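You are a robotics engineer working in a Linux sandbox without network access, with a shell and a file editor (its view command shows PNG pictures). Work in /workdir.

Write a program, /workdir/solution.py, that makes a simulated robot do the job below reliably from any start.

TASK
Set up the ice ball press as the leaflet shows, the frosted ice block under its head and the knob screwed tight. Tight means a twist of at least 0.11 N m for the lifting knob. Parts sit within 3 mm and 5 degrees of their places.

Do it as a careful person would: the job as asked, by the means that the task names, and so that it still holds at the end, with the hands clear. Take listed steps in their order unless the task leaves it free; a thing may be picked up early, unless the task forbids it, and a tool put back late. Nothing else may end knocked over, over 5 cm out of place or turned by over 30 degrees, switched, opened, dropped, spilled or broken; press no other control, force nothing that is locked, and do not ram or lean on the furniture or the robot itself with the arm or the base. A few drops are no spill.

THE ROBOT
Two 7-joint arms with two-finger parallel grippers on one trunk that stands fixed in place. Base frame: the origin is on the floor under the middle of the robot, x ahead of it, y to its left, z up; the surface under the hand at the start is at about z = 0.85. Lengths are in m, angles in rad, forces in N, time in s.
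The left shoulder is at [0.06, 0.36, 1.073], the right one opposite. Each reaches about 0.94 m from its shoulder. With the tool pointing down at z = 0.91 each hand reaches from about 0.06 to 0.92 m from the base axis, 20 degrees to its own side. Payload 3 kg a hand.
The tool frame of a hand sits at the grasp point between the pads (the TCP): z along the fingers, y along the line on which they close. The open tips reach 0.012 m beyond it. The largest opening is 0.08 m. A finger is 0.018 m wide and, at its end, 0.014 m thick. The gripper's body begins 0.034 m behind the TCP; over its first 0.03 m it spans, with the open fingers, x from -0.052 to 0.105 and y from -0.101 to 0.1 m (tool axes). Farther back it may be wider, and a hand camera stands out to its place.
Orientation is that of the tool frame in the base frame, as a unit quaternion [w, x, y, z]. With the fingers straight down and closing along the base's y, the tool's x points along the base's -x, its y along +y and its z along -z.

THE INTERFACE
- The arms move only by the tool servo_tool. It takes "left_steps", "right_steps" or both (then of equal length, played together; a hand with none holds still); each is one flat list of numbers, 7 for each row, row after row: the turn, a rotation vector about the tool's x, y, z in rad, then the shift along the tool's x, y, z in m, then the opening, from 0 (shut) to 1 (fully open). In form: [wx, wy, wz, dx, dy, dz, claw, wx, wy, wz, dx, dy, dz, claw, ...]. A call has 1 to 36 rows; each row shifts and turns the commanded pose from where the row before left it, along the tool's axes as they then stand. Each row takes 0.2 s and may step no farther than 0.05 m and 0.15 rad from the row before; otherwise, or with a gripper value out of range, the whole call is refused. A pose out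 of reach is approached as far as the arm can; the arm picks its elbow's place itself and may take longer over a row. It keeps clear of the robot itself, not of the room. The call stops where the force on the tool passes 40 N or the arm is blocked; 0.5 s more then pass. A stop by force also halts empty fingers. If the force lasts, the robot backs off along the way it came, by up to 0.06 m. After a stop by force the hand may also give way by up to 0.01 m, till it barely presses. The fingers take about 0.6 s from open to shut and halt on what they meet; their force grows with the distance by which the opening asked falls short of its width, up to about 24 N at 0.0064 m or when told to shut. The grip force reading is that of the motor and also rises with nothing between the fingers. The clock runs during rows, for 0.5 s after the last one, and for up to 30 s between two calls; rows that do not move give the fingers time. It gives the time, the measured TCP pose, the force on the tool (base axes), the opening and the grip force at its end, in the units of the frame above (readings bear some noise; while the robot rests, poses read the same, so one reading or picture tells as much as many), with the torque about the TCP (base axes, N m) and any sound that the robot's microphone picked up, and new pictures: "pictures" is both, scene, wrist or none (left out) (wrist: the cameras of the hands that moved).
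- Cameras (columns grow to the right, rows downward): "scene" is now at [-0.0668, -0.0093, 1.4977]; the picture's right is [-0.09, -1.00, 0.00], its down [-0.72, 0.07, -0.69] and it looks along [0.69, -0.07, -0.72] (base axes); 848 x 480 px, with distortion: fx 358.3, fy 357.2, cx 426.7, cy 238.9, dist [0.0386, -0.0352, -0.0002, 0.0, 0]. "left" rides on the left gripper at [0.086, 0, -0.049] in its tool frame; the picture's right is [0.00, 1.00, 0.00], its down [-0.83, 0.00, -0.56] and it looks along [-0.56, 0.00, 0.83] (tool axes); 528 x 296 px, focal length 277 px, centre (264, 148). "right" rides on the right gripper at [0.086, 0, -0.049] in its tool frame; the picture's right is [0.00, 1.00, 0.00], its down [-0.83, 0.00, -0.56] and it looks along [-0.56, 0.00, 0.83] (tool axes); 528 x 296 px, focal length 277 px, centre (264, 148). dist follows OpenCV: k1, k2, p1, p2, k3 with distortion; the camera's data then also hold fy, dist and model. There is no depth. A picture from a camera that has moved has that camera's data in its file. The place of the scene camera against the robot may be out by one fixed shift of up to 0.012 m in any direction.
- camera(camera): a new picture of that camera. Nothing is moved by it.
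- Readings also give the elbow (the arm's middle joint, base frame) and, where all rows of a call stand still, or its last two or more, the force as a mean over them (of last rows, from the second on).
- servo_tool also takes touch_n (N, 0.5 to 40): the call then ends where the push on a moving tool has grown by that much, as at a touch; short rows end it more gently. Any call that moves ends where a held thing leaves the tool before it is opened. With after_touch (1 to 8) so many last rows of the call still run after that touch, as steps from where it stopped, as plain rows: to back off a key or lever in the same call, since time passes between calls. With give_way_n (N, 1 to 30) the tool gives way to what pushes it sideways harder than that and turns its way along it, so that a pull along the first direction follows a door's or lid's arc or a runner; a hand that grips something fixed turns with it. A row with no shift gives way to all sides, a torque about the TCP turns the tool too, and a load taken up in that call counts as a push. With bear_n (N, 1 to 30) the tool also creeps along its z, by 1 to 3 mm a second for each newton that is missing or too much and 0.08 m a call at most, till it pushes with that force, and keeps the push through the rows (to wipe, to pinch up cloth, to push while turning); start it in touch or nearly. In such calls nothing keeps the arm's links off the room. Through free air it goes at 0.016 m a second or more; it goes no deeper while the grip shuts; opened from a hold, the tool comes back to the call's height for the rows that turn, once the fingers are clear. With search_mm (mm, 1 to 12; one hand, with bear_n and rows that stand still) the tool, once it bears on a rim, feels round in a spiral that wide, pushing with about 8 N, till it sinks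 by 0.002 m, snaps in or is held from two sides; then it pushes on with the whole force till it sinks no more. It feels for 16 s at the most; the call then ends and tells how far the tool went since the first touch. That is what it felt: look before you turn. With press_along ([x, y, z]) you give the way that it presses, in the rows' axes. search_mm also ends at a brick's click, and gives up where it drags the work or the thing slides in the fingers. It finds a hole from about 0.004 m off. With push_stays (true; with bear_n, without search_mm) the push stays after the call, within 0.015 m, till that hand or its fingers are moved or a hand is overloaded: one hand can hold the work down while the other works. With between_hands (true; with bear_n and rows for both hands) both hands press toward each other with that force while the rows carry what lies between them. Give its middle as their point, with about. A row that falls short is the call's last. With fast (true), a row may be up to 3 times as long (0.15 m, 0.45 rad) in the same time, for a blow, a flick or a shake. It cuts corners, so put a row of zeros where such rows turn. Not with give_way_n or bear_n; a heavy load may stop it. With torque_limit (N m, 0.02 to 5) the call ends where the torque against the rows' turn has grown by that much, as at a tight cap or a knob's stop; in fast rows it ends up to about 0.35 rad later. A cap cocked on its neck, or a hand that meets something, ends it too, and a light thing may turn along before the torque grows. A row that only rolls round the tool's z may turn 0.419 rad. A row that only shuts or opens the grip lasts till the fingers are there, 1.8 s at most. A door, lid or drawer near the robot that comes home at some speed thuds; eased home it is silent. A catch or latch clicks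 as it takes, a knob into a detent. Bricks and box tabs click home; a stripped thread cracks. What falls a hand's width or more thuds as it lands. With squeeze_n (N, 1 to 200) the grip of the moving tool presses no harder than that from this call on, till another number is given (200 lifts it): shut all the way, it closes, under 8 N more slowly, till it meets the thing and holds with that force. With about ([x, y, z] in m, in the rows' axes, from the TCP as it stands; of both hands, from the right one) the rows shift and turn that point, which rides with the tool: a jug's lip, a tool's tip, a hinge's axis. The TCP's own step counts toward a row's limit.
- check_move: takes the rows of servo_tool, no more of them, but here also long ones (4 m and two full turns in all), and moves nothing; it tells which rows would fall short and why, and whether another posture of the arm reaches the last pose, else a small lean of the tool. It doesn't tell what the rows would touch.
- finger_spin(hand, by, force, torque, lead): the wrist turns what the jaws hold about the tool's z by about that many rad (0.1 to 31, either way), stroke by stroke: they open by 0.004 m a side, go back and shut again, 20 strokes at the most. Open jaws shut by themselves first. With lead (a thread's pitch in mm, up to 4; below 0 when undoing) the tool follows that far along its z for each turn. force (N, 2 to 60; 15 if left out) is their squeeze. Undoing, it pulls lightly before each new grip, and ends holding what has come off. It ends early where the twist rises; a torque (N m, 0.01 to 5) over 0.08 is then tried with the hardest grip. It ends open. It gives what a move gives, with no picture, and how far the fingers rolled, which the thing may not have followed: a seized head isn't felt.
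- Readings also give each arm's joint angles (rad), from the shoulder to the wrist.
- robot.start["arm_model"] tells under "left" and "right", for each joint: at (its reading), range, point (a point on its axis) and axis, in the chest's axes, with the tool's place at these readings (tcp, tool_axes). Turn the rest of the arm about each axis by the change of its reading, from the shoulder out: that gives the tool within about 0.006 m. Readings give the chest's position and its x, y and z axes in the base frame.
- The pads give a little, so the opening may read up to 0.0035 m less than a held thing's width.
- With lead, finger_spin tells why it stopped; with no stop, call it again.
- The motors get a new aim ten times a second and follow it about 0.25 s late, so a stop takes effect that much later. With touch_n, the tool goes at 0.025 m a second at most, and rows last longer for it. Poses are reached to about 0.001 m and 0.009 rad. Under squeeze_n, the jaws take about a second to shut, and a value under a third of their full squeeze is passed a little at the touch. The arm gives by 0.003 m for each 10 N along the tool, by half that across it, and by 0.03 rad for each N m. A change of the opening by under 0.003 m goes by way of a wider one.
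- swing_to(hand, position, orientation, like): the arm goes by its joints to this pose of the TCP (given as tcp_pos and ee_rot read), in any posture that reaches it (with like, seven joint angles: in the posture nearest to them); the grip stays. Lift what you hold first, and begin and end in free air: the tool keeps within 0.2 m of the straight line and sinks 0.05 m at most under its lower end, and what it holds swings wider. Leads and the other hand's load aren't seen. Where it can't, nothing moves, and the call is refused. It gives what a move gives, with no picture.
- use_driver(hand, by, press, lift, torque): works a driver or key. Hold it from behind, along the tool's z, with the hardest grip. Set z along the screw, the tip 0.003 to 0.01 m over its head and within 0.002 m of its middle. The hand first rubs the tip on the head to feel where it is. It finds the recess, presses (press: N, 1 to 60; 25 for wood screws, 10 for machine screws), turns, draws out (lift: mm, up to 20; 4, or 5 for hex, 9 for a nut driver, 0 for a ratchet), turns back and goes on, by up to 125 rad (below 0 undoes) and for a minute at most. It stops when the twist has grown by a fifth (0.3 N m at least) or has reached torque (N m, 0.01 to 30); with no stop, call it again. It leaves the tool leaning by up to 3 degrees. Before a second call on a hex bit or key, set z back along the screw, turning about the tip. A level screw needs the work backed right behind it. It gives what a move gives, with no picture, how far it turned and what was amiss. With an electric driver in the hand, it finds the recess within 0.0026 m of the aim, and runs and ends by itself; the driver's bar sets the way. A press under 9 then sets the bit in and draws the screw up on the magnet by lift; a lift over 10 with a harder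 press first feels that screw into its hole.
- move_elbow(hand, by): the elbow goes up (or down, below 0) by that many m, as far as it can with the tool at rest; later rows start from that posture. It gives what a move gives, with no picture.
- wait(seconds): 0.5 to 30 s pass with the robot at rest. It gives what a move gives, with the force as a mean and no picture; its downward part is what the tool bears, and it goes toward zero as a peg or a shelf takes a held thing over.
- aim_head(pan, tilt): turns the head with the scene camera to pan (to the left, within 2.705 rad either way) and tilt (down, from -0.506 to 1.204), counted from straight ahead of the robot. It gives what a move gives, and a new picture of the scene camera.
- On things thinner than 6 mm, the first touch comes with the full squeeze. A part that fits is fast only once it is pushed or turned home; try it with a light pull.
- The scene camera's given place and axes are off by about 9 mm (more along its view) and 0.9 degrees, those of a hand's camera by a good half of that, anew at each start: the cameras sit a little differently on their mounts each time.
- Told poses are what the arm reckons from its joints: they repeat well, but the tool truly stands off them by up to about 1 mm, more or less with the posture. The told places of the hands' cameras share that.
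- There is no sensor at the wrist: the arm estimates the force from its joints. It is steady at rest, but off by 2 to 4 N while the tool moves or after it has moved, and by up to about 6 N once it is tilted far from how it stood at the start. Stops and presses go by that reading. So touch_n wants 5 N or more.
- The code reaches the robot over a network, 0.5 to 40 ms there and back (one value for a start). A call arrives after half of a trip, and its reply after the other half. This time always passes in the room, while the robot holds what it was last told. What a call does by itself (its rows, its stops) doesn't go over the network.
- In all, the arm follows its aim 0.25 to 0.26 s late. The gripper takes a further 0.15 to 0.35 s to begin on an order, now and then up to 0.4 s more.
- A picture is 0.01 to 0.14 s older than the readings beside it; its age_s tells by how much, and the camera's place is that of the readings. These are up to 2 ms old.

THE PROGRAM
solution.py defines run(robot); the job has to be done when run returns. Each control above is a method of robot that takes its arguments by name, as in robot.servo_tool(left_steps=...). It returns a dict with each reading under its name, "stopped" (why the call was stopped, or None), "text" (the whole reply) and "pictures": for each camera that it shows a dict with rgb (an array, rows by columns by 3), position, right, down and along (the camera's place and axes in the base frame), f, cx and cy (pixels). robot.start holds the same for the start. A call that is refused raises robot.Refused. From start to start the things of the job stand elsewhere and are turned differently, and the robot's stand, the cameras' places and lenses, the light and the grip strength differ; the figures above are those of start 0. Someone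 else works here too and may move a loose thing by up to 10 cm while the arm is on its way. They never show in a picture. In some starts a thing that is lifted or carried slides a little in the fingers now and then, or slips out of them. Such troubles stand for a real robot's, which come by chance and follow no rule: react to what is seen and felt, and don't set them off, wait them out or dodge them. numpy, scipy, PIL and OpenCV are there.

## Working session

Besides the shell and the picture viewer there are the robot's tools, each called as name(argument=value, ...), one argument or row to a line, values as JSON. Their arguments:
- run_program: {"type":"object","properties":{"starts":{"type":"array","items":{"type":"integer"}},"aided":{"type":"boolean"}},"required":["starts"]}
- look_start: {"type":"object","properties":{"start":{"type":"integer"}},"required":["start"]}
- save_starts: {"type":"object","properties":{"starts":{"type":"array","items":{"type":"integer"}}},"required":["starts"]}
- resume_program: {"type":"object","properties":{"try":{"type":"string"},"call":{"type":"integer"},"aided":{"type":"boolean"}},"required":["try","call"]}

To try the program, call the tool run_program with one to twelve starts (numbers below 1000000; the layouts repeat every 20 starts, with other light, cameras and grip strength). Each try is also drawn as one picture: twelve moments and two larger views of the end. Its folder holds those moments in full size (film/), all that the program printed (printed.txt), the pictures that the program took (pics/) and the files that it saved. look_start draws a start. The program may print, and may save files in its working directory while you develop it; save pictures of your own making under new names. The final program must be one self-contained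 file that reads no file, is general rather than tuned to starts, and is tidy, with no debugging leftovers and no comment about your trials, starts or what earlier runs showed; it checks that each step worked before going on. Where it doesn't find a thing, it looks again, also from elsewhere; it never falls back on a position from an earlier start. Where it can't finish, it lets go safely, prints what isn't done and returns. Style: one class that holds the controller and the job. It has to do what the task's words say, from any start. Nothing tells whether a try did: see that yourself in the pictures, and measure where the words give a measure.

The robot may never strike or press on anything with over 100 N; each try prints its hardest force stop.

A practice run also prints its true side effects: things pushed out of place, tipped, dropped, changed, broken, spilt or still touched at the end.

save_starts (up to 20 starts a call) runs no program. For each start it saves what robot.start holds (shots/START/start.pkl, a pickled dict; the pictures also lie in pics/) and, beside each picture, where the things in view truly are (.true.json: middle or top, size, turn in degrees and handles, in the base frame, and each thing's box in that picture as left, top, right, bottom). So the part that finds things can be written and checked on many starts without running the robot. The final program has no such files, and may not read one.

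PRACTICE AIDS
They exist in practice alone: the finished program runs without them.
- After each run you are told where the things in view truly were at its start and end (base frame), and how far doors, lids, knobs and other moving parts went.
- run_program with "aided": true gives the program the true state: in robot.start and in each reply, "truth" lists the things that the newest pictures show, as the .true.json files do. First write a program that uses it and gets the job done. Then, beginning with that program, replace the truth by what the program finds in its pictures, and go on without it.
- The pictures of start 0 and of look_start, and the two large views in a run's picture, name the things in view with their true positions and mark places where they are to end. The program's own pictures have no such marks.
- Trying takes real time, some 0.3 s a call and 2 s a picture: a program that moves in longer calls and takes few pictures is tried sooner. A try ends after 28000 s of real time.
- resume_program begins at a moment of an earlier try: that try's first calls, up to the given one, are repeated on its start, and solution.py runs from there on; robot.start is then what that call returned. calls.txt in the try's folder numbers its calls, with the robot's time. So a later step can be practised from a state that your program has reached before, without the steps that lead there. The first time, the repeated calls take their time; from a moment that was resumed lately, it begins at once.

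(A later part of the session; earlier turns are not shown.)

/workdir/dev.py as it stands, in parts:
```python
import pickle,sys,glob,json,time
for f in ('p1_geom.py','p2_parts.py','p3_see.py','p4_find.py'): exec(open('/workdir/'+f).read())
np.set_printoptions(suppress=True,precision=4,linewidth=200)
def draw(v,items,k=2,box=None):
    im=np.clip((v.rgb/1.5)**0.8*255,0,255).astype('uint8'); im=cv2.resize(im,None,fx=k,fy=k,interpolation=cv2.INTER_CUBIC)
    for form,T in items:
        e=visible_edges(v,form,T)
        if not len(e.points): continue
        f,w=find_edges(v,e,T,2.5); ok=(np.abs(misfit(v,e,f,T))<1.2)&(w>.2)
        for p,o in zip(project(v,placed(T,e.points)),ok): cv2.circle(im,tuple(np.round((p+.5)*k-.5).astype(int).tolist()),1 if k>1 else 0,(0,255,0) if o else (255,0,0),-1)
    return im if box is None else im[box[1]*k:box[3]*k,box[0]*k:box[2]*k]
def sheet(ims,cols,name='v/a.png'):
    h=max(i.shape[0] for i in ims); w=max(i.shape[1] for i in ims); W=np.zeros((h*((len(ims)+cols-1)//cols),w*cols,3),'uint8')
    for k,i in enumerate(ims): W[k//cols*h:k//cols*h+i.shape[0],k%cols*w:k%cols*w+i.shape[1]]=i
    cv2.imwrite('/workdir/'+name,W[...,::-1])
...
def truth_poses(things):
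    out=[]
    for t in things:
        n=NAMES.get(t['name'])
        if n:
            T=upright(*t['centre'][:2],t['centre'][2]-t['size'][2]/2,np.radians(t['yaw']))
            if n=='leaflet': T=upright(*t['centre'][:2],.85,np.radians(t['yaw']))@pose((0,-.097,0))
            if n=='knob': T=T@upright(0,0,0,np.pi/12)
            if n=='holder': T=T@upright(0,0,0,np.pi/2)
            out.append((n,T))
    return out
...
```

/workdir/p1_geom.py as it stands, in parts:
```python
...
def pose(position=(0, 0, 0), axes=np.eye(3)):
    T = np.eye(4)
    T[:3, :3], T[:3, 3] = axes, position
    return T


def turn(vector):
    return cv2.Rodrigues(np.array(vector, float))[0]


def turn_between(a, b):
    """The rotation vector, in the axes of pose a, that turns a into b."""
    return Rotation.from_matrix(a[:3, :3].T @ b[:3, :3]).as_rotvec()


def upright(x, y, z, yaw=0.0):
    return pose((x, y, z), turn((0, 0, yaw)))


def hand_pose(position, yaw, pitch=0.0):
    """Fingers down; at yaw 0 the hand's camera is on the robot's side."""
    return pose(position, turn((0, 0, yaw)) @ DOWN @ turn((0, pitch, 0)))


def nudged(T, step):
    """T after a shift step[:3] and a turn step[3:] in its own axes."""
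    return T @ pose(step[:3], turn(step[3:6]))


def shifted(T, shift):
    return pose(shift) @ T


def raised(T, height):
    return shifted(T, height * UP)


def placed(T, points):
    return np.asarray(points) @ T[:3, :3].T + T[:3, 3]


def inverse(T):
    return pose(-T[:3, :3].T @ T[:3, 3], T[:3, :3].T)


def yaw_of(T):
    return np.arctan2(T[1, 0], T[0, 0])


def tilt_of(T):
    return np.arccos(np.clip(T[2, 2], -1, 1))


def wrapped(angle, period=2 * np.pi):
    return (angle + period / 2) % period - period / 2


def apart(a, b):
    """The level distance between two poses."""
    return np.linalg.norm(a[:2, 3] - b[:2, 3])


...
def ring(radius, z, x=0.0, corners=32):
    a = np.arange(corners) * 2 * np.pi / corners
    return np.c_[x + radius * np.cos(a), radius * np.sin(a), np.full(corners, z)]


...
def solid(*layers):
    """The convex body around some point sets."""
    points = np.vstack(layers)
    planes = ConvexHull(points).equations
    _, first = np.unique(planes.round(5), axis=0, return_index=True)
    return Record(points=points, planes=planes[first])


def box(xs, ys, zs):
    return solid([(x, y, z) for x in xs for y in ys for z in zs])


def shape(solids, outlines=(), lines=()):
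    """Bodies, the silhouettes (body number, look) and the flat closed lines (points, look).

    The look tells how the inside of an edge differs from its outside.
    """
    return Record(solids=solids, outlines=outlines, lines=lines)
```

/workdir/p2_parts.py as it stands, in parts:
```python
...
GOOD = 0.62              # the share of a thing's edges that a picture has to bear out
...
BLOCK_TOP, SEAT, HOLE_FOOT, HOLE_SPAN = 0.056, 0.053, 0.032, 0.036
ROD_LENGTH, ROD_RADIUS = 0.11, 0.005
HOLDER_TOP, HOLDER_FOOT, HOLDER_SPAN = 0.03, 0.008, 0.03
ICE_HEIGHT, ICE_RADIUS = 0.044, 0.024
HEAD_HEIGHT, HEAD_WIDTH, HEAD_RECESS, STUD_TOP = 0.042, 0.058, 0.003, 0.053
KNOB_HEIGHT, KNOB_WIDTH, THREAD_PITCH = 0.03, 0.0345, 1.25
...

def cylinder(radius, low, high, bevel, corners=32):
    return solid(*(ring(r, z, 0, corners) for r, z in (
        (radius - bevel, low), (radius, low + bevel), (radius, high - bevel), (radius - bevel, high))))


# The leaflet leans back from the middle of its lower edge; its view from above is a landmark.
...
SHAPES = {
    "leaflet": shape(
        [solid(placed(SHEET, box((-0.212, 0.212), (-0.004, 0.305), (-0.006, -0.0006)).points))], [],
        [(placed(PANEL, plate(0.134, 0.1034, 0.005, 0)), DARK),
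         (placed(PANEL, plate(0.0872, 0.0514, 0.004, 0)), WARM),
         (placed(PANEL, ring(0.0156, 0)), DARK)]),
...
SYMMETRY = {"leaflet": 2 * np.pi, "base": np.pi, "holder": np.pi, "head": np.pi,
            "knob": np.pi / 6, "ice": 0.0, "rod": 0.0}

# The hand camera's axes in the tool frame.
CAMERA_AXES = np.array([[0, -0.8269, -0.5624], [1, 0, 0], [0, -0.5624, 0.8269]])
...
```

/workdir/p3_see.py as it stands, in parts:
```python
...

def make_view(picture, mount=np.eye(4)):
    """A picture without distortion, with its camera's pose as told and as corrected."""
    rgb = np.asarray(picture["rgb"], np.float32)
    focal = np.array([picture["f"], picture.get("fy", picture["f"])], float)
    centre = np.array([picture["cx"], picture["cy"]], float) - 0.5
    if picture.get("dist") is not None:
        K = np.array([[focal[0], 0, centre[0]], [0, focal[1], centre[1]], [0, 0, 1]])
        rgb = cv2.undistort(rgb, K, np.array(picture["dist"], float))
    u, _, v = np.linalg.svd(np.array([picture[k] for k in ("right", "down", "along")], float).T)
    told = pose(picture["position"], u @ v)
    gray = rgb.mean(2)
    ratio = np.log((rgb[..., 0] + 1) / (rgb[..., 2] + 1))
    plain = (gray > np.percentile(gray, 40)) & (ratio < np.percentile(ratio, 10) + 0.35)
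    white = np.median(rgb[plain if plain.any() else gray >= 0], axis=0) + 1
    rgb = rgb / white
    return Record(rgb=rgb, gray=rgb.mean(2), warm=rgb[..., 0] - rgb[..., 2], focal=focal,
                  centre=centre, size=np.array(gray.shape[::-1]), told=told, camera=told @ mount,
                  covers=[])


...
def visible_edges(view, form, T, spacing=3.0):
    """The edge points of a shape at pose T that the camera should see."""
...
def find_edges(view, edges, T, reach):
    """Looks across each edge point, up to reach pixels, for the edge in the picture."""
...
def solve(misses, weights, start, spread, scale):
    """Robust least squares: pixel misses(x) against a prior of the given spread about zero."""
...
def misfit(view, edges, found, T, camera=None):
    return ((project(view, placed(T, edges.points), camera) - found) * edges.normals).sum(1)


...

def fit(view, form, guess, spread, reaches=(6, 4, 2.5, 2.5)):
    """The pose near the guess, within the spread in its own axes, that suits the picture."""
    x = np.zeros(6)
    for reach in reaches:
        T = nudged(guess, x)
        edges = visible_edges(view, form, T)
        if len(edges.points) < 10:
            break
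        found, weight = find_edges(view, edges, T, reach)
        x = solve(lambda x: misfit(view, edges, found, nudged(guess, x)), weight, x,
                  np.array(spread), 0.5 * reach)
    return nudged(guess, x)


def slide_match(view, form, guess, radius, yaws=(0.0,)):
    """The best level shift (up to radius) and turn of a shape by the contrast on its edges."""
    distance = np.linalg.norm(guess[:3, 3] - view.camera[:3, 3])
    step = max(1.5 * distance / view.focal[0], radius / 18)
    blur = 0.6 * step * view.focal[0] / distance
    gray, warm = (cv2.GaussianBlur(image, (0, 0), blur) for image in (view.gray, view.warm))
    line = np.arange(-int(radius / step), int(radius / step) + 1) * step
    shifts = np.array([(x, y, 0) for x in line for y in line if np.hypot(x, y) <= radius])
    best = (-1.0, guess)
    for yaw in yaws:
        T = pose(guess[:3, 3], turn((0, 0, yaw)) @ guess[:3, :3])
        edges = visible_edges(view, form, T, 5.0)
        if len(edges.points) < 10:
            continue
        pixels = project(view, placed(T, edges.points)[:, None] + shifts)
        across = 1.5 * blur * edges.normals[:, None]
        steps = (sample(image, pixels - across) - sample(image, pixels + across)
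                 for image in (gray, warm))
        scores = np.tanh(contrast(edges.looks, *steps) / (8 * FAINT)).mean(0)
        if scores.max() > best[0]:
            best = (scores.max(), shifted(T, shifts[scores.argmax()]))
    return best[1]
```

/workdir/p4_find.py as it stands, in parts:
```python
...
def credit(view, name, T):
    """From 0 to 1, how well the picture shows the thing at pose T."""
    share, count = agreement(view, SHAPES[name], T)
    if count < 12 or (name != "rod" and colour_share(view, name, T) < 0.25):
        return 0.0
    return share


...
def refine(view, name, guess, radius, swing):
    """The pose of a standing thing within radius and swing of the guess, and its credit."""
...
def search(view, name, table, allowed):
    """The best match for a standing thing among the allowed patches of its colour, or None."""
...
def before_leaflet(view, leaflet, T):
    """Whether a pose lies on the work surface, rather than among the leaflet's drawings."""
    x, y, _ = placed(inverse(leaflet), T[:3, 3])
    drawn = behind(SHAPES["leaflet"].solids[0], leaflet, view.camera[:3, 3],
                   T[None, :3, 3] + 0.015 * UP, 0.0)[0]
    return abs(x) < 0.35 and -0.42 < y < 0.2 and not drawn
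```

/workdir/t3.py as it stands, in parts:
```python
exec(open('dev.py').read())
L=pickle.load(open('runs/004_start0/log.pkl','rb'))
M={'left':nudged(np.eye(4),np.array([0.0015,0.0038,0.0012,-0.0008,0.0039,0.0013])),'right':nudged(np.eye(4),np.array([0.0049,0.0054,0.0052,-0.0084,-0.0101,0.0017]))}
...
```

```bash
cd /workdir; python3 - <<'EOF'
s=open('p2_parts.py').read()
s=s.replace('''def cylinder(radius, low, high, bevel, corners=32):
    return solid(*(ring(r, z, 0, corners) for r, z in (
        (radius - bevel, low), (radius, low + bevel), (radius, high - bevel), (radius - bevel, high))))
''','''def cylinder(radius, low, high, bevel, corners=32):
    inner = radius - bevel
    return solid(*(ring(r, z, 0, corners) for r, z in (
        (inner, low), (radius, low + bevel), (radius, high - bevel), (inner, high))))
''')
s=s[:s.index("# The hand camera's axes")]+'''# How far above its foot each part is gripped, how wide it is there and how far the jaws open.
GRIPS = {"rod": Record(height=0.094, width=0.0097, opening=0.04),
         "ice": Record(height=0.0455, width=0.0475, opening=0.074),
         "head": Record(height=0.034, width=HEAD_WIDTH, opening=0.08),
         "knob": Record(height=0.0255, width=KNOB_WIDTH, opening=0.06)}

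# ---------------------------------------------------------------- the hand, in the tool's axes

FULL_OPENING, TIP = 0.08, 0.012
CAMERA_AXES = np.array([[0, -0.8269, -0.5624], [1, 0, 0], [0, -0.5624, 0.8269]])
CAMERA = pose((0.086, 0, -0.049), CAMERA_AXES / np.linalg.norm(CAMERA_AXES, axis=0))
HAND_BOXES = [((-0.024, 0.024), (-0.101, 0.101), (-0.05, -0.034)),
              ((-0.032, 0.032), (-0.104, 0.104), (-0.13, -0.05)),
              ((-0.052, -0.03), (-0.011, 0.011), (-0.08, -0.045)),
              ((0.066, 0.105), (-0.02, 0.02), (-0.12, -0.037)),
              ((-0.06, 0.06), (-0.06, 0.06), (-0.3, -0.1))]


def finger_boxes(opening):
    boxes = []
    for near, far, zs in ((0.0, 0.015, (-0.008, TIP)), (0.003, 0.027, (-0.034, -0.008))):
        for side in (1, -1):
            ys = sorted(side * (opening / 2 + y) for y in (near, far))
            boxes.append(((-0.0105, 0.0105), ys, zs))
    return boxes


def surface_points(form, spacing):
    """A cloud of points over the bodies of a shape."""
    cloud = []
    for body in form.solids:
        for a, b, c in body.points[ConvexHull(body.points).simplices]:
            n = int(max(map(np.linalg.norm, (a - b, b - c, c - a))) / spacing) + 1
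            i, j = np.tril_indices(n + 1)
            cloud.append(a + np.outer(i / n, b - a) + np.outer(j / n, c - b))
    cloud = np.vstack(cloud)
    return cloud[np.unique((cloud / spacing).round(), axis=0, return_index=True)[1]]


CLOUDS = {name: surface_points(form, 0.01 if name == "leaflet" else 0.004)
          for name, form in SHAPES.items()}


def gap(boxes, T, cloud):
    """The distance from boxes at pose T to a cloud of points, below zero if they overlap."""
    boxes = np.array(boxes)
    local = placed(inverse(T), cloud)[:, None]
    outside = np.maximum(boxes[..., 0] - local, local - boxes[..., 1])
    return (np.linalg.norm(np.maximum(outside, 0), axis=2) + np.minimum(outside.max(2), 0)).min()
'''
open('p2_parts.py','w').write(s)
s=open('p1_geom.py').read()
s=s.replace("a = np.arange(corners) * 2 * np.pi / corners","a = (np.arange(corners) + 0.5) * 2 * np.pi / corners")
s=s.replace('''def tilt_of(T):''','''def heading(T):
    """The yaw of a hand pose."""
    return np.arctan2(-T[0, 1], T[1, 1])


def tilt_of(T):''')
open('p1_geom.py','w').write(s)
s=open('p3_see.py').read()
a=s.index('def fit('); b=s.index('def slide_match')
s=s[:a]+'''def fit(view, form, guess, spread, reaches=(6, 4, 2.5, 2.5), pivot=np.eye(4)):
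    """The pose that suits the picture, within the spread about a pivot fixed in the shape."""
    def moved(x):
        return nudged(guess @ pivot, x) @ inverse(pivot)

    x = np.zeros(6)
    for reach in reaches:
        edges = visible_edges(view, form, moved(x))
        if len(edges.points) < 10:
            break
        found, weight = find_edges(view, edges, moved(x), reach)
        x = solve(lambda x: misfit(view, edges, found, moved(x)), weight, x, np.array(spread),
                  0.5 * reach)
    return moved(x)


'''+s[b:]
s=s.replace('def make_view(picture, mount=np.eye(4)):','def make_view(picture):').replace("camera=told @ mount,","camera=told,")
open('p3_see.py','w').write(s)
s=open('dev.py').read().replace("            if n=='knob': T=T@upright(0,0,0,np.pi/12)\n",""); open('dev.py','w').write(s)
EOF
cat > p5_ctl.py <<'EOF'

# ---------------------------------------------------------------- the robot and its job

HANDS = {"left": 1, "right": -1}
TABLE = 0.85
TIGHTENING = 0.25        # N m, safely over the 0.11 that counts as tight


def kind(key):
    return key.split()[0]


def azimuth(hand, position):
    """The direction from a hand's shoulder to a point."""
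    return np.arctan2(position[1] - 0.36 * HANDS[hand], position[0] - 0.06)


def wrist_turn(hand, T):
    """How far a hand pose turns the last joint from the middle of its range."""
    return wrapped(heading(T) - azimuth(hand, T[:3, 3]) + 0.78 * HANDS[hand])


def between(hand, a, b, share):
    """The hand pose part of the way from a to b, turning the way that the wrist can."""
    turns = [wrist_turn(hand, T) + azimuth(hand, T[:3, 3]) for T in (a, b)]
    swing = turns[1] - turns[0]
    unswung = pose(axes=turn((0, 0, -swing)) @ b[:3, :3])
    axes = turn((0, 0, share * swing)) @ a[:3, :3] @ turn(share * turn_between(a, unswung))
    return pose(a[:3, 3] + share * (b[:3, 3] - a[:3, 3]), axes)


class IceBallPress:
    """The controller of both arms, and the steps of the job. A step that fails raises
    RuntimeError; the job then puts things in order and tries it again."""

    def __init__(self, robot):
        self.robot = robot
        self.reading = robot.start
        self.aim = {hand: self.tool(hand) for hand in HANDS}
        self.opening = {hand: FULL_OPENING for hand in HANDS}
        self.held = {hand: None for hand in HANDS}
        self.mount = {camera: np.eye(4) for camera in ("scene", *HANDS)}
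        self.table = TABLE
        self.things = {}
        self.fitted = []

    # ------------------------------------------------------------ moving

    def tool(self, hand):
        w, x, y, z = self.reading[hand + "_ee_rot"]
        return pose(self.reading[hand + "_tcp_pos"], Rotation.from_quat([x, y, z, w]).as_matrix())

    def width(self, hand):
        return self.reading[hand + "_grip_width"]

    def servo(self, hand, poses, **options):
        """Takes the hand through the poses; tells why it was stopped, if it was."""
        for first in range(0, len(poses), 36):
            rows = []
            for T in poses[first:first + 36]:
                rows += [*turn_between(self.aim[hand], T), *placed(inverse(self.aim[hand]), T[:3, 3]),
                         self.opening[hand] / FULL_OPENING]
                self.aim[hand] = T
            steps = {hand + "_steps": [round(float(value), 7) for value in rows]}
            self.reading = self.robot.servo_tool(**steps, **options)
            lag = np.linalg.norm(self.tool(hand)[:3, 3] - self.aim[hand][:3, 3])
            if self.reading["stopped"] or lag > 0.004:
                self.aim[hand] = self.tool(hand)
            self.check_hold(hand)
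            if self.reading["stopped"]:
                return self.reading["stopped"]
        return None

    def move(self, hand, target, **options):
        """A straight move with a gentle start and stop."""
        start = self.aim[hand]
        distance = np.linalg.norm(target[:3, 3] - start[:3, 3])
        angle = 2 * np.linalg.norm(turn_between(start, between(hand, start, target, 0.5)))
        if "touch_n" in options:
            count = int(max(distance / 0.004, angle / 0.05)) + 1
            shares = np.arange(1, count + 1) / count
        else:
            count = int(max(distance / (0.02 if self.held[hand] else 0.03), angle / 0.09)) + 1
            shares = np.arange(1, count + 1) / count
            shares = shares * shares * (3 - 2 * shares)
        return self.servo(hand, [between(hand, start, target, s) for s in shares], **options)

    def go(self, hand, target):
        """A move through free air, which has to arrive."""
        stopped = self.move(hand, target)
        if stopped or np.linalg.norm(self.tool(hand)[:3, 3] - target[:3, 3]) > 0.01:
            raise RuntimeError(f"the {hand} hand did not get through: {stopped}")

    def settle(self, hand, target, point=(0, 0, 0), tolerance=0.0004):
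        """Trims the aim till a point of the tool stands where the target pose has it."""
        for _ in range(8):
            miss = placed(target, point) - placed(self.tool(hand), point)
            if np.linalg.norm(miss[:2]) < tolerance and abs(miss[2]) < 0.001:
                return
            self.move(hand, shifted(self.aim[hand], 0.7 * miss))

    def set_jaws(self, hand, opening):
        self.opening[hand] = opening
        self.servo(hand, [self.aim[hand]] * 2)

    def check_hold(self, hand):
        load = self.held[hand]
        if load and self.width(hand) < GRIPS[kind(load.key)].width - 0.005:
            self.held[hand] = None
            raise RuntimeError(f"the {load.key} slipped out of the fingers")

    def clearances(self, hand, T, opening, skip=()):
        """The gaps between each thing and the hand, with its load, at pose T."""
        boxes = HAND_BOXES + finger_boxes(opening)
        load = self.held[hand]
        if load:
            cloud = placed(inverse(load.grip), CLOUDS[kind(load.key)])
            boxes = boxes + [np.c_[cloud.min(0), cloud.max(0)]]
        return np.array([gap(boxes, T, placed(at, CLOUDS[kind(key)]))
                         for key, at in self.things.items() if key not in skip] or [1.0])

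    def strain(self, hand, T, opening, skip=()):
        """How unsuitable a hand pose is: near things, far out, or near the wrist's limit."""
        near = np.maximum(0.02 - self.clearances(hand, T, opening, skip), 0) / 0.004
        reach = np.hypot(T[0, 3] - 0.06, T[1, 3] - 0.36 * HANDS[hand])
        corners = placed(T, [(0, 0.1, -0.034), (0, -0.1, -0.034), (0.105, 0, -0.037)])
        aside = np.abs(placed(inverse(self.things["leaflet"]), corners)[:, 0]) - 0.27
        aside = np.maximum(aside, 0)[corners[:, 2] < self.table + 0.075].sum()
        return (np.sum(near ** 2) + 60 * aside + 2 * reach + (max(reach - 0.72, 0) / 0.02) ** 2
                + (max(abs(wrist_turn(hand, T)) - 2.2, 0) / 0.08) ** 2
                + 0.25 * wrapped(heading(T) + 0.3 * HANDS[hand]) ** 2)

    def travel(self, hand, target):
        """Goes to a pose above the things: straight if the way is free, else over them."""
        start, opening = self.aim[hand], self.width(hand)
        needed = np.minimum(0.025, np.minimum(self.clearances(hand, start, opening),
                                              self.clearances(hand, target, opening)) - 0.002)

        def free(a, b):
            return all((self.clearances(hand, between(hand, a, b, share), opening) > needed).all()
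                       for share in np.linspace(0, 1, int(apart(a, b) / 0.03) + 8))

        load = self.held[hand]
        lowest = self.table + (0.065 + load.grip[2, 3] if load else 0.13)
        if apart(start, target) < 0.03:
            lowest = self.table
        for height in np.arange(lowest, lowest + 0.3, 0.02):
            a, b = (raised(T, max(height - T[2, 3], 0)) for T in (start, target))
            if free(a, b):
                break
        for T in (a, b, target):
            if not np.allclose(T, self.aim[hand], atol=1e-4):
                self.go(hand, T)

    def park(self, hand):
        spot = hand_pose((0.38, 0.33 * HANDS[hand], 1.17), 0)
        if apart(self.aim[hand], spot) > 0.02:
            self.travel(hand, spot)

    def make_room(self, hand):
        for other in HANDS:
            if other != hand:
                self.park(other)

    # ------------------------------------------------------------ looking

    def look(self, camera):
        self.reading = self.robot.wait(seconds=0.5)
        view = make_view(self.robot.camera(camera=camera)["pictures"][camera])
        view.hand = camera
        if camera in HANDS:
            self.check_hold(camera)
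            view.tool = pose(self.tool(camera)[:3, 3], view.told[:3, :3] @ CAMERA[:3, :3].T)
            view.told, view.opening = view.tool @ CAMERA, self.width(camera)
        view.camera = view.told @ self.mount[camera]
        return view

    def cover(self, view, *wanted):
        """Notes in a view all that may hide the wanted things."""
        covering = dict(self.things)
        view.covers = []
        if view.hand in HANDS:
            view.covers = [(box(*sides), view.tool) for sides in finger_boxes(view.opening)]
            load = self.held[view.hand]
            if load:
                covering[load.key] = view.tool @ inverse(load.grip)
        view.covers += [(body, T) for key, T in covering.items() if key not in wanted
                        for body in SHAPES[kind(key)].solids]
        return view

    def note(self, key, T):
        """Records where a thing stands; what stands in it goes along."""
        riders = {"base": self.fitted,
                  "holder": [rod for rod in ("rod 1", "rod 2") if rod not in self.fitted]}
        before = self.things.get(key)
        if before is not None and SYMMETRY[kind(key)]:
            twist = yaw_of(before) - yaw_of(T)
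            T = T @ upright(0, 0, 0, twist - wrapped(twist, SYMMETRY[kind(key)]))
        for rider in riders.get(key, ()):
            if rider in self.things:
                self.things[rider] = T @ inverse(before) @ self.things[rider]
        self.things[key] = T

    def survey(self, names):
        """Finds things with the head's camera, with both hands out of the way."""
        for hand in HANDS:
            self.park(hand)
        names = list(names)
        for pan, tilt in ((None, None), (0.0, 0.85), (0.2, 0.75), (-0.2, 0.95)):
            if pan is not None:
                self.reading = self.robot.aim_head(pan=pan, tilt=tilt)
            view = self.look("scene")
            for name in list(names):
                if name == "leaflet":
                    T = search(view, name, self.table, within_reach)
                elif "leaflet" in self.things:
                    T = self.search_surface(view, name)
                else:
                    break
                if T is not None:
                    self.note(name, T)
                    names.remove(name)
            if not names:
                return view
        raise RuntimeError("cannot find the " + ", ".join(names))

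    def search_surface(self, view, name):
        return search(view, name, self.table,
                      lambda T: before_leaflet(view, self.things["leaflet"], T))

    def sight(self, view, name, radius=0.012):
        """Measures a standing thing in a hand's picture, where it was or anywhere in view."""
        self.cover(view, name)
        T, score = refine(view, name, self.things[name], radius, 0.15)
        if score < 0.8:
            view.covers = [(body, at) for body, at in view.covers if at is view.tool]
            elsewhere = self.search_surface(view, name)
            if elsewhere is not None and credit(view, name, elsewhere) > score:
                T, score = elsewhere, credit(view, name, elsewhere)
        if score >= GOOD:
            self.note(name, T)
        return score >= GOOD

    def calibrate(self, hand):
        """Finds how the hand's camera sits on its mount, from views round the press base."""
        self.make_room(hand)
        views = []
        for yaw, pitch, distance in ((0, 0, 0.24), (-0.8, 0, 0.17), (0, 0.25, 0.18),
                                     (0.3, -0.25, 0.19), (1.1, 0, 0.17)):
            base = self.things["base"]
            T = hand_pose((0, 0, 0), -HANDS[hand] * yaw, pitch)
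            lens = T @ CAMERA
            T = shifted(T, placed(base, (0, 0, BLOCK_TOP)) - distance * lens[:3, 2] - lens[:3, 3])
            while self.clearances(hand, T, FULL_OPENING).min() < (0.02 if views else 0.05):
                T = shifted(T, -0.01 * lens[:3, 2])
            self.travel(hand, T)
            view = self.look(hand)
            if not self.sight(view, "base", 0.012 if views else 0.04):
                raise RuntimeError("cannot make out the base from near by")
            if views and apart(base, self.things["base"]) > 0.015:
                raise RuntimeError("the base was moved")
            views.append((self.cover(view, "base"), self.things["base"]))
        mount, base = fit_mount(views)
        self.mount[hand] = mount
        self.table = base[2, 3]
        self.note("base", base)

    def take_stock(self):
        """Finds all things, and makes the cameras agree on where they are."""
        names = ("leaflet", "base", "holder", "ice", "head", "knob")
        view = self.survey(names)
        seen = self.things["base"]
        for rod, side in (("rod 1", 1), ("rod 2", -1)):
            self.things[rod] = self.things["holder"] @ pose((side * HOLDER_SPAN, 0, HOLDER_FOOT))
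        self.calibrate("left")
        shift = self.things["base"][:3, 3] - seen[:3, 3]
        self.mount["scene"] = inverse(view.told) @ shifted(view.camera, shift)
        for name in names:
            if name != "base":
                self.note(name, shifted(self.things[name], shift))
        self.calibrate("right")

    # ------------------------------------------------------------ taking and placing

    def variants(self, name, T):
        """The poses that a part's symmetry makes equal to T."""
        step = SYMMETRY[name] or np.pi / 12
        return [T @ upright(0, 0, 0, yaw) for yaw in np.arange(0, 2 * np.pi - 0.01, step)]

    def plan_grasp(self, key, hands):
        """The best hand, and the variant of the part's pose that it takes square on."""
        name = kind(key)
        grip = hand_pose((0, 0, GRIPS[name].height), 0)
        options = [(hand, T) for hand in hands for T in self.variants(name, self.things[key])]
        hand, T = min(options, key=lambda option: self.strain(
            option[0], option[1] @ grip, GRIPS[name].opening, skip=(key,)))
        return hand, T, grip

    def fetch(self, key):
        """Looks at a part from above till it is sure of its place, grips it and lifts it."""
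        name = kind(key)
        landmark = "holder" if name == "rod" else name
        hand, T, grip = self.plan_grasp(key, HANDS)
        self.make_room(hand)
        self.set_jaws(hand, GRIPS[name].opening)
        for _ in range(6):
            self.travel(hand, raised(T @ grip, 0.04 if name == "rod" else 0.07))
            if not self.sight(self.look(hand), landmark):
                self.survey([landmark])
            before = T @ grip
            hand, T, grip = self.plan_grasp(key, [hand])
            if apart(before, T @ grip) < 0.004 and abs(wrapped(heading(before) - heading(T @ grip))) < 0.3:
                break
        else:
            raise RuntimeError(f"cannot get a steady sight of the {key}")
        if self.move(hand, T @ grip, touch_n=7):
            raise RuntimeError(f"the hand met something on its way to the {key}")
        self.settle(hand, T @ grip, tolerance=0.0007)
        self.set_jaws(hand, 0.0)
        if abs(self.width(hand) - GRIPS[name].width) > 0.003:
            raise RuntimeError(f"the fingers missed the {key}")
        grip[::2, 3] = placed(inverse(T), self.tool(hand)[:3, 3])[::2]
        self.held[hand] = Record(key=key, grip=grip)
        del self.things[key]
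        self.gauge(self.look(hand))
        self.go(hand, raised(self.aim[hand], 0.04 if name == "rod" else 0.02))
        self.gauge(self.look(hand))
        return hand

    def gauge(self, view):
        """Measures how the part sits in the fingers."""
        load = self.held[view.hand]
        name = kind(load.key)
        self.cover(view, load.key)
        spread = (0.001, 0.0003, 0.001, 0.002, 0.005, 0) if name == "rod" else (0.003, 0.0005, 0.003, 0.003, 0.03, 0.005)
        T = fit(view, SHAPES[name], view.tool @ inverse(load.grip), spread, (8, 5, 3, 2.5), load.grip)
        if credit(view, name, T) > 0.5:
            load.grip = inverse(T) @ view.tool

    def seat_of(self, key):
        """Where a part belongs, and how far above that it first meets the press."""
        base = self.things["base"]
        head = SEAT + ICE_HEIGHT - HEAD_RECESS
        if key == "ice":
            return base @ pose((0, 0, SEAT)), BLOCK_TOP - SEAT
        if key == "head":
            return base @ pose((0, 0, head)), HOLE_FOOT + ROD_LENGTH - head
        if key == "knob":
            return self.things["head"] @ pose((0, 0, HEAD_HEIGHT)), STUD_TOP - HEAD_HEIGHT
        side = 1 if key == "rod 1" else -1
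        return base @ pose((side * HOLE_SPAN, 0, HOLE_FOOT)), BLOCK_TOP - HOLE_FOOT

    def insert(self, hand):
        """Carries the held part over its place and lowers it by touch till it sits."""
        load = self.held[hand]
        key, name = load.key, kind(load.key)
        seat, entry = self.seat_of(key)
        yaws = (0, np.pi) if name in ("ice", "head") else (np.pi / 2, -np.pi / 2)
        yaw = min(yaws, key=lambda yaw: self.strain(
            hand, seat @ upright(0, 0, entry + 0.1, yaw) @ load.grip, self.width(hand)))

        def over(height):
            return self.seat_of(key)[0] @ upright(0, 0, height, yaw) @ load.grip

        self.travel(hand, over(0.105 if name == "ice" else entry + 0.02))
        view = self.look(hand)
        self.gauge(view)
        if name != "head" and not self.sight(view, "head" if name == "knob" else "base"):
            raise RuntimeError("cannot make out the press")
        rest = 0.0085 if name == "knob" else 0.0
        for attempt in range(4):
            self.go(hand, over(entry + 0.003))
            self.settle(hand, over(entry + 0.003), inverse(load.grip)[:3, 3])
            self.move(hand, raised(self.aim[hand], -entry - 0.008), touch_n=6)
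            height = (self.tool(hand) @ inverse(load.grip))[2, 3] - self.seat_of(key)[0][2, 3]
            print(key, "height", round(height * 1000, 1))
            if height > rest + 0.0015 and attempt > 0:
                self.servo(hand, [self.aim[hand]] * 2, bear_n=10, search_mm=4)
                self.aim[hand] = self.tool(hand)
                self.move(hand, raised(self.aim[hand], -entry - 0.008), touch_n=6)
                height = (self.tool(hand) @ inverse(load.grip))[2, 3] - self.seat_of(key)[0][2, 3]
                print(key, "searched", round(height * 1000, 1))
            if height < rest + 0.0015:
                return
            self.gauge(self.look(hand))
        raise RuntimeError(f"the {key} does not go in")

    def let_go(self, hand):
        load, self.held[hand] = self.held[hand], None
        self.things[load.key] = self.seat_of(load.key)[0]
        self.fitted.append(load.key)
        self.set_jaws(hand, min(GRIPS[kind(load.key)].width + 0.02, FULL_OPENING))
        self.go(hand, raised(self.aim[hand], 0.07))

    def screw_down(self, hand):
        load, self.held[hand] = self.held[hand], None
        for _ in range(4):
            self.reading = self.robot.finger_spin(hand=hand, by=25, lead=THREAD_PITCH, torque=TIGHTENING)
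            self.aim[hand] = self.tool(hand)
            print(self.reading["stopped"], self.reading["fingers rolled"])
            if self.reading["stopped"]:
                break
        self.held[hand] = load

    def run(self):
        self.take_stock()
        for key in ("rod 1", "rod 2", "ice", "head", "knob"):
            hand = self.fetch(key)
            self.insert(hand)
            if key == "knob":
                self.screw_down(hand)
            self.let_go(hand)
            self.look(hand)


def run(robot):
    IceBallPress(robot).run()
EOF
cat >> p4_find.py <<'EOF'

def fit_mount(sightings):
    """The camera's error on its mount and the base's pose that explain all views of the base."""
    form, guess = SHAPES["base"], sightings[0][1]
    spread = np.array([0.005] * 3 + [0.01] * 3 + [0.02, 0.02, 0.002, 0, 0, 0.1])
    x = np.zeros(12)
    for first in (True, False, False):
        seen = []
        for view, T in sightings:
            if first:
                T = fit(view, form, T, (0.01, 0.01, 0.01, 0.02, 0.02, 0.1))
            else:
                view.camera, T = nudged(view.told, x[:6]), nudged(guess, x[6:])
            edges = visible_edges(view, form, T)
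            seen.append((view, edges, *find_edges(view, edges, T, 2.5)))

        def misses(x):
            return np.concatenate([
                misfit(view, edges, found, nudged(guess, x[6:]), nudged(view.told, x[:6]))
                for view, edges, found, _ in seen])

        x = solve(misses, np.concatenate([s[3] for s in seen]), x, spread, 10 if first else 1)
    if np.median(np.abs(misses(x))) > 0.7:
        raise RuntimeError("the views of the base do not agree")
    return nudged(np.eye(4), x[:6]), nudged(guess, x[6:])

EOF
cat > devtail.py <<'EOF'


# ---- development logging (not part of the final program)
import pickle as _pk, traceback as _tb
_NAMES={'ice press base':'base','guide rod':'rod','frosted ice block':'ice','press head':'head','lifting knob':'knob','rod holder':'holder'}
_out=open('dev.txt','w'); _pics=[]; _state={'truth':None,'n':0,'prev':{}}
_print=print
def print(*a): 
    _out.write(' '.join(str(x) for x in a)+'\n'); _out.flush()
def _mm(v): return np.round(np.array(v)*1000,1).tolist()
class _Robot:
    def __init__(s,r): s._r=r; s.start=r.start; s.Refused=r.Refused
    def __getattr__(s,n):
        def f(**kw):
            r=getattr(s._r,n)(**kw); _state['n']+=1
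            extra=[x[:150] for x in r['text'].split('\n') if not x.startswith(('left','right','chest','head','time','taken','fingers rolled','strokes')) and 'changed by as much' not in x]
            if extra: print('  [%d %s t=%s]'%(_state['n'],n,r.get('time')),extra)
            if n=='camera':
                _state['truth']=r.get('truth'); _pics.append(dict(call=_state['n'],hand=kw['camera'],pic=r['pictures'][kw['camera']],truth=r.get('truth'),read=_state.get('read'),fits=[],tag=''))
            else: _state['read']={k:v for k,v in r.items() if k not in ('pictures','truth','text')}
            return r
        return f
def _vs(name,T):
    c=[t for t in _state['truth'] or [] if _NAMES.get(t['name'])==name]
    if not c: return ''
    mid=placed(T,(0,0,{'base':.028,'rod':.055,'ice':.022,'head':.0265,'knob':.015,'holder':.015}[name]))
    t=min(c,key=lambda t:np.linalg.norm(mid-t['centre']))
    dy=np.degrees(wrapped(yaw_of(T)-np.radians(t['yaw']+90*(name=='holder')),SYMMETRY[name])) if SYMMETRY[name] else 0
    return 'err %s %.1f tilt %.1f/%s'%(_mm(mid-t['centre']),dy,np.degrees(tilt_of(T)),t['tilt'])
def _wrap(name,after):
    f=getattr(IceBallPress,name)
    def g(self,*a,**k):
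        r=f(self,*a,**k); after(self,r,*a); return r
    setattr(IceBallPress,name,g)
def _look(s,v,cam): _pics[-1].update(told=v.told,camera=v.camera,things=dict(s.things),tool=getattr(v,'tool',None),opening=getattr(v,'opening',None),held=s.held.get(cam) and (s.held[cam].key,s.held[cam].grip.copy()))
def _sight(s,ok,v,name,*a):
    T=s.things[name]; s.cover(v,name); _pics[-1]['fits'].append((name,T)); _pics[-1]['tag']+=' sight '+name
    print('#%d'%(len(_pics)-1),v.hand[0],'sight',name,ok,'%.2f'%credit(v,kind(name),T),_vs(kind(name),T))
def _gauge(s,r,v,*a):
    l=s.held[v.hand]; T=v.tool@inverse(l.grip); _pics[-1]['fits'].append((l.key,T)); _pics[-1]['tag']+=' gauge '+l.key; s.cover(v,l.key)
    print('#%d'%(len(_pics)-1),v.hand[0],'gauge',l.key,'%.2f'%credit(v,kind(l.key),T),'grip',_mm(l.grip[:3,3]),_vs(kind(l.key),T))
_wrap('look',_look); _wrap('sight',_sight); _wrap('gauge',_gauge)
_wrap('calibrate',lambda s,r,h:print('calibrated',h,_mm(s.mount[h][:3,3]),'table',_mm(s.table),_vs('base',s.things['base'])))
def run(robot):
    try: IceBallPress(_Robot(robot)).run()
    except Exception: print(_tb.format_exc()[-700:]); _print('EXC',_tb.format_exc()[-150:])
    finally: _pk.dump(_pics,open('log.pkl','wb'))
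EOF
cat > build.sh <<'EOF'
cd /workdir; cat p1_geom.py p2_parts.py p3_see.py p4_find.py p5_ctl.py > solution.py
[ "$1" = dev ] && cat devtail.py >> solution.py
python3 -c "exec(open('solution.py').read())"; rm -f dev.txt
EOF
time sh build.sh dev
```

```text
real	0m0.739s
user	0m0.697s
sys	0m0.096s
```

run_program(
  starts=[1],
  aided=true,
)

```text
start 1: the program ran to its end; ended at 201 s after 155 calls; force stops 0; side effects: none; picture: runs/011_start1/film.png
truly, at the start (base frame, m): ice press base middle [0.602, 0.11, 0.878], turned 1.0 degrees; guide rod middle [0.527, 0.243, 0.913], turned -87.0 degrees; guide rod middle [0.587, 0.247, 0.913], turned -87.0 degrees; frosted ice block middle [0.62, -0.052, 0.872], turned 125.0 degrees; press head middle [0.616, -0.181, 0.876], turned -31.0 degrees; lifting knob middle [0.503, -0.03, 0.865], turned 33.0 degrees; mug middle [0.498, -0.4, 0.957], turned -120.0 degrees; rod holder middle [0.557, 0.245, 0.865], turned -87.0 degrees; kettle lid middle [0.759, -0.465, 1.125], turned to -0.0 degrees (shut 0.0, open 82.0); kettle switch middle [0.661, -0.517, 0.948], turned to 0.0 degrees (shut 0.0, open 14.0); kettle middle [0.758, -0.493, 1.024], turned -90.0 degrees; kettle base middle [0.758, -0.462, 0.921], turned -90.0 degrees
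truly, at the end (base frame, m): ice press base middle [0.602, 0.11, 0.878], turned 1.0 degrees; guide rod middle [0.566, 0.11, 0.937], turned -164.0 degrees; guide rod middle [0.638, 0.111, 0.937], turned -164.0 degrees; frosted ice block middle [0.602, 0.11, 0.925], turned 111.0 degrees; press head middle [0.602, 0.11, 0.97], turned 1.0 degrees; lifting knob middle [0.491, 0.064, 0.865], turned -15.0 degrees; rod holder middle [0.557, 0.245, 0.865], turned -87.0 degrees; leaflet middle [0.849, 0.03, 0.983], turned -90.0 degrees; mug middle [0.498, -0.4, 0.957], turned -120.0 degrees
truly, parts that move: kettle lid turns from 0 (shut) to 82 (open) degrees: -0 at the start, -0 to -0 on the way, -0 at the end; kettle switch turns from 0 (shut) to 14 (open) degrees: 0 at the start, 0 to 0 on the way, 0 at the end; under counter fridge door turns from 0 (shut) to 112 (open) degrees: 0 at the start, 0 to 0 on the way, 0 at the end
EXC n.py", line 633, in check_hold
    raise RuntimeError(f"the {load.key} slipped out of the fingers")
RuntimeError: the knob slipped out of the fingers
```

```bash
cd /workdir; cat $(ls -d runs/* | tail -1)/dev.txt
```

```text
#1 l sight base True 0.98 err [0.9, 1.7, -0.6] -0.2 tilt 0.0/0
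#2 l sight base True 0.99 err [-0.7, 2.4, -0.2] -0.2 tilt 0.0/0
#3 l sight base True 0.97 err [0.6, 1.7, -0.5] -0.2 tilt 0.0/0
#4 l sight base True 0.94 err [1.2, 1.6, -0.4] 0.0 tilt 0.0/0
#5 l sight base True 0.95 err [1.2, 0.1, 0.1] -0.1 tilt 0.0/0
calibrated left [-1.4, -2.5, -0.3] table 849.2 err [-0.6, 0.5, -0.8] 0.5 tilt 0.0/0
#6 r sight base True 0.99 err [-7.2, -2.4, 3.9] 0.3 tilt 0.0/0
#7 r sight base True 0.95 err [-7.1, 3.2, 5.2] 0.4 tilt 0.0/0
#8 r sight base True 0.99 err [-6.1, -2.2, 6.5] 0.4 tilt 0.0/0
#9 r sight base True 0.97 err [-8.1, -4.7, 3.5] 0.3 tilt 0.0/0
#10 r sight base True 0.99 err [-2.2, -6.8, 5.4] 0.3 tilt 0.0/0
calibrated right [1.4, 1.3, 8.7] table 849.1 err [-1.1, 0.0, -0.9] 0.6 tilt 0.0/0
#11 l sight holder True 1.00 err [-0.4, 0.2, -0.4] 0.7 tilt 0.0/0
#12 l gauge rod 1 0.90 grip [0.1, -0.2, 93.9] err [-0.1, 0.4, -0.4] 0.0 tilt 0.3/0
#13 l gauge rod 1 0.93 grip [0.4, -0.3, 94.1] err [-0.1, 0.7, -0.5] 0.0 tilt 0.4/0
#14 l gauge rod 1 1.00 grip [-0.5, -0.4, 94.2] err [0.5, -0.9, -1.1] 0.0 tilt 0.1/0
#14 l sight base True 0.85 err [-0.4, 0.5, -1.1] 0.7 tilt 0.0/0
rod 1 height 0.4
#16 l sight holder True 1.00 err [-1.0, -0.1, 0.1] 0.6 tilt 0.0/0
#17 l gauge rod 2 0.88 grip [-0.6, -0.2, 93.5] err [-0.6, 0.0, 0.1] 0.0 tilt 0.2/0
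#18 l gauge rod 2 0.89 grip [-1.5, -0.4, 94.1] err [0.3, -0.0, -0.3] 0.0 tilt 0.2/0
#19 l gauge rod 2 0.98 grip [-2.1, -0.4, 94.8] err [0.8, -1.1, -1.0] 0.0 tilt 0.6/0
#19 l sight base True 0.96 err [-0.4, 0.3, -0.6] 0.5 tilt 0.0/0
rod 2 height -0.6
#21 r sight ice True 0.95 err [-0.7, -0.9, -0.8] 0.0 tilt 0.0/0
#22 r gauge ice 0.95 grip [0.5, 0.0, 45.2] err [-0.3, 0.3, -0.8] 0.0 tilt 1.8/0
#23 r gauge ice 0.98 grip [1.0, 0.0, 44.6] err [-1.1, 0.2, 0.3] 0.0 tilt 2.2/0
#24 r gauge ice 0.98 grip [1.0, 0.1, 44.6] err [-0.7, -0.3, -0.1] 0.0 tilt 0.4/3
#24 r sight base True 0.96 err [-0.8, -0.0, -0.8] 0.6 tilt 0.0/0
ice height 1.4
#26 r sight head True 1.00 err [-0.7, -0.3, -0.5] -0.1 tilt 0.2/0
#27 r gauge head 0.78 grip [-0.1, 0.0, 33.9] err [-0.9, -0.4, -1.0] 0.0 tilt 0.2/0
#28 r gauge head 0.74 grip [-0.1, -0.0, 34.3] err [-0.2, 0.3, -1.5] 0.2 tilt 0.3/0
#29 r gauge head 0.80 grip [-0.3, -0.0, 34.6] err [-0.5, -0.2, -1.0] 0.4 tilt 0.2/0
head height -0.6
#31 r sight knob True 0.97 err [-1.5, -0.4, 0.1] -14.5 tilt 0.0/0
#32 r gauge knob 1.00 grip [0.7, -0.0, 25.1] err [-2.4, -0.5, 0.3] -14.4 tilt 0.9/0
#33 r gauge knob 1.00 grip [1.0, -0.0, 24.8] err [-3.0, -0.7, 1.0] -14.4 tilt 1.0/0
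  [155 servo_tool t=200.8] ['stopped in row 9 (right hand): the held thing left the tool; the commanded pose is now the measured one']
~~~~~~~^^^^^^^^^^^^^^^^^^^^^^^^^^^^^^^^^^^^^^^^^^^^^^^^^^^^^^
  File "solution.py", line 676, in travel
    self.go(hand, T)
    ~~~~~~~^^^^^^^^^
  File "solution.py", line 613, in go
    stopped = self.move(hand, target)
  File "solution.py", line 609, in move
    return self.servo(hand, [between(hand, start, target, s) for s in shares], **options)
           ~~~~~~~~~~^^^^^^^^^^^^^^^^^^^^^^^^^^^^^^^^^^^^^^^^^^^^^^^^^^^^^^^^^^^^^^^^^^^^
  File "solution.py", line 592, in servo
    self.check_hold(hand)
    ~~~~~~~~~~~~~~~^^^^^^
  File "solution.py", line 633, in check_hold
    raise RuntimeError(f"the {load.key} slipped out of the fingers")
RuntimeError: the knob slipped out of the fingers
```

```bash
cd /workdir
cat > show.py <<'EOF'
exec(open('/workdir/dev.py').read())
def kind(k): return k.split()[0]
def load(run):
    run=sorted(glob.glob('/workdir/runs/*'))[-1] if run=='last' else glob.glob('/workdir/runs/%03d_*'%int(run))[0]
    return pickle.load(open(run+'/log.pkl','rb'))
def view_of(l,skip=()):
    v=make_view(l['pic']); v.hand=l['hand']
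    if 'camera' in l:
        v.camera,v.told,v.tool,v.opening=l['camera'],l['told'],l['tool'],l['opening']
        if v.tool is not None: v.covers=[(box(*s),v.tool) for s in finger_boxes(v.opening)]
        th=dict(l['things'])
        if l['held']: th[l['held'][0]]=v.tool@inverse(l['held'][1])
        v.covers+=[(b,T) for k,T in th.items() if k not in skip for b in SHAPES[kind(k)].solids]
    return v
if __name__=='__main__' and len(sys.argv)>2 and sys.argv[0].endswith('show.py'):
    L=load(sys.argv[1]); k=int(sys.argv[3]) if len(sys.argv)>3 else 1; bx=eval(sys.argv[4]) if len(sys.argv)>4 else None
    ims=[]
    for i in eval(sys.argv[2]):
        l=L[i]; v=view_of(l,[n for n,_ in l['fits']])
        im=draw(v,[(SHAPES[kind(n)],T) for n,T in l['fits']],k,bx if l['hand']!='scene' else (160,90,688,386)).copy()
        cv2.putText(im,f"{i}{l['tag']}",(3,12),0,.45,(255,255,0)); ims.append(im)
    sheet(ims,max(1,1600//ims[0].shape[1]))
EOF
python3 show.py last "[12,13,19,22,23,24,27,29,32]" 2 "(134,40,394,296)"
```

```text
(no output)
```

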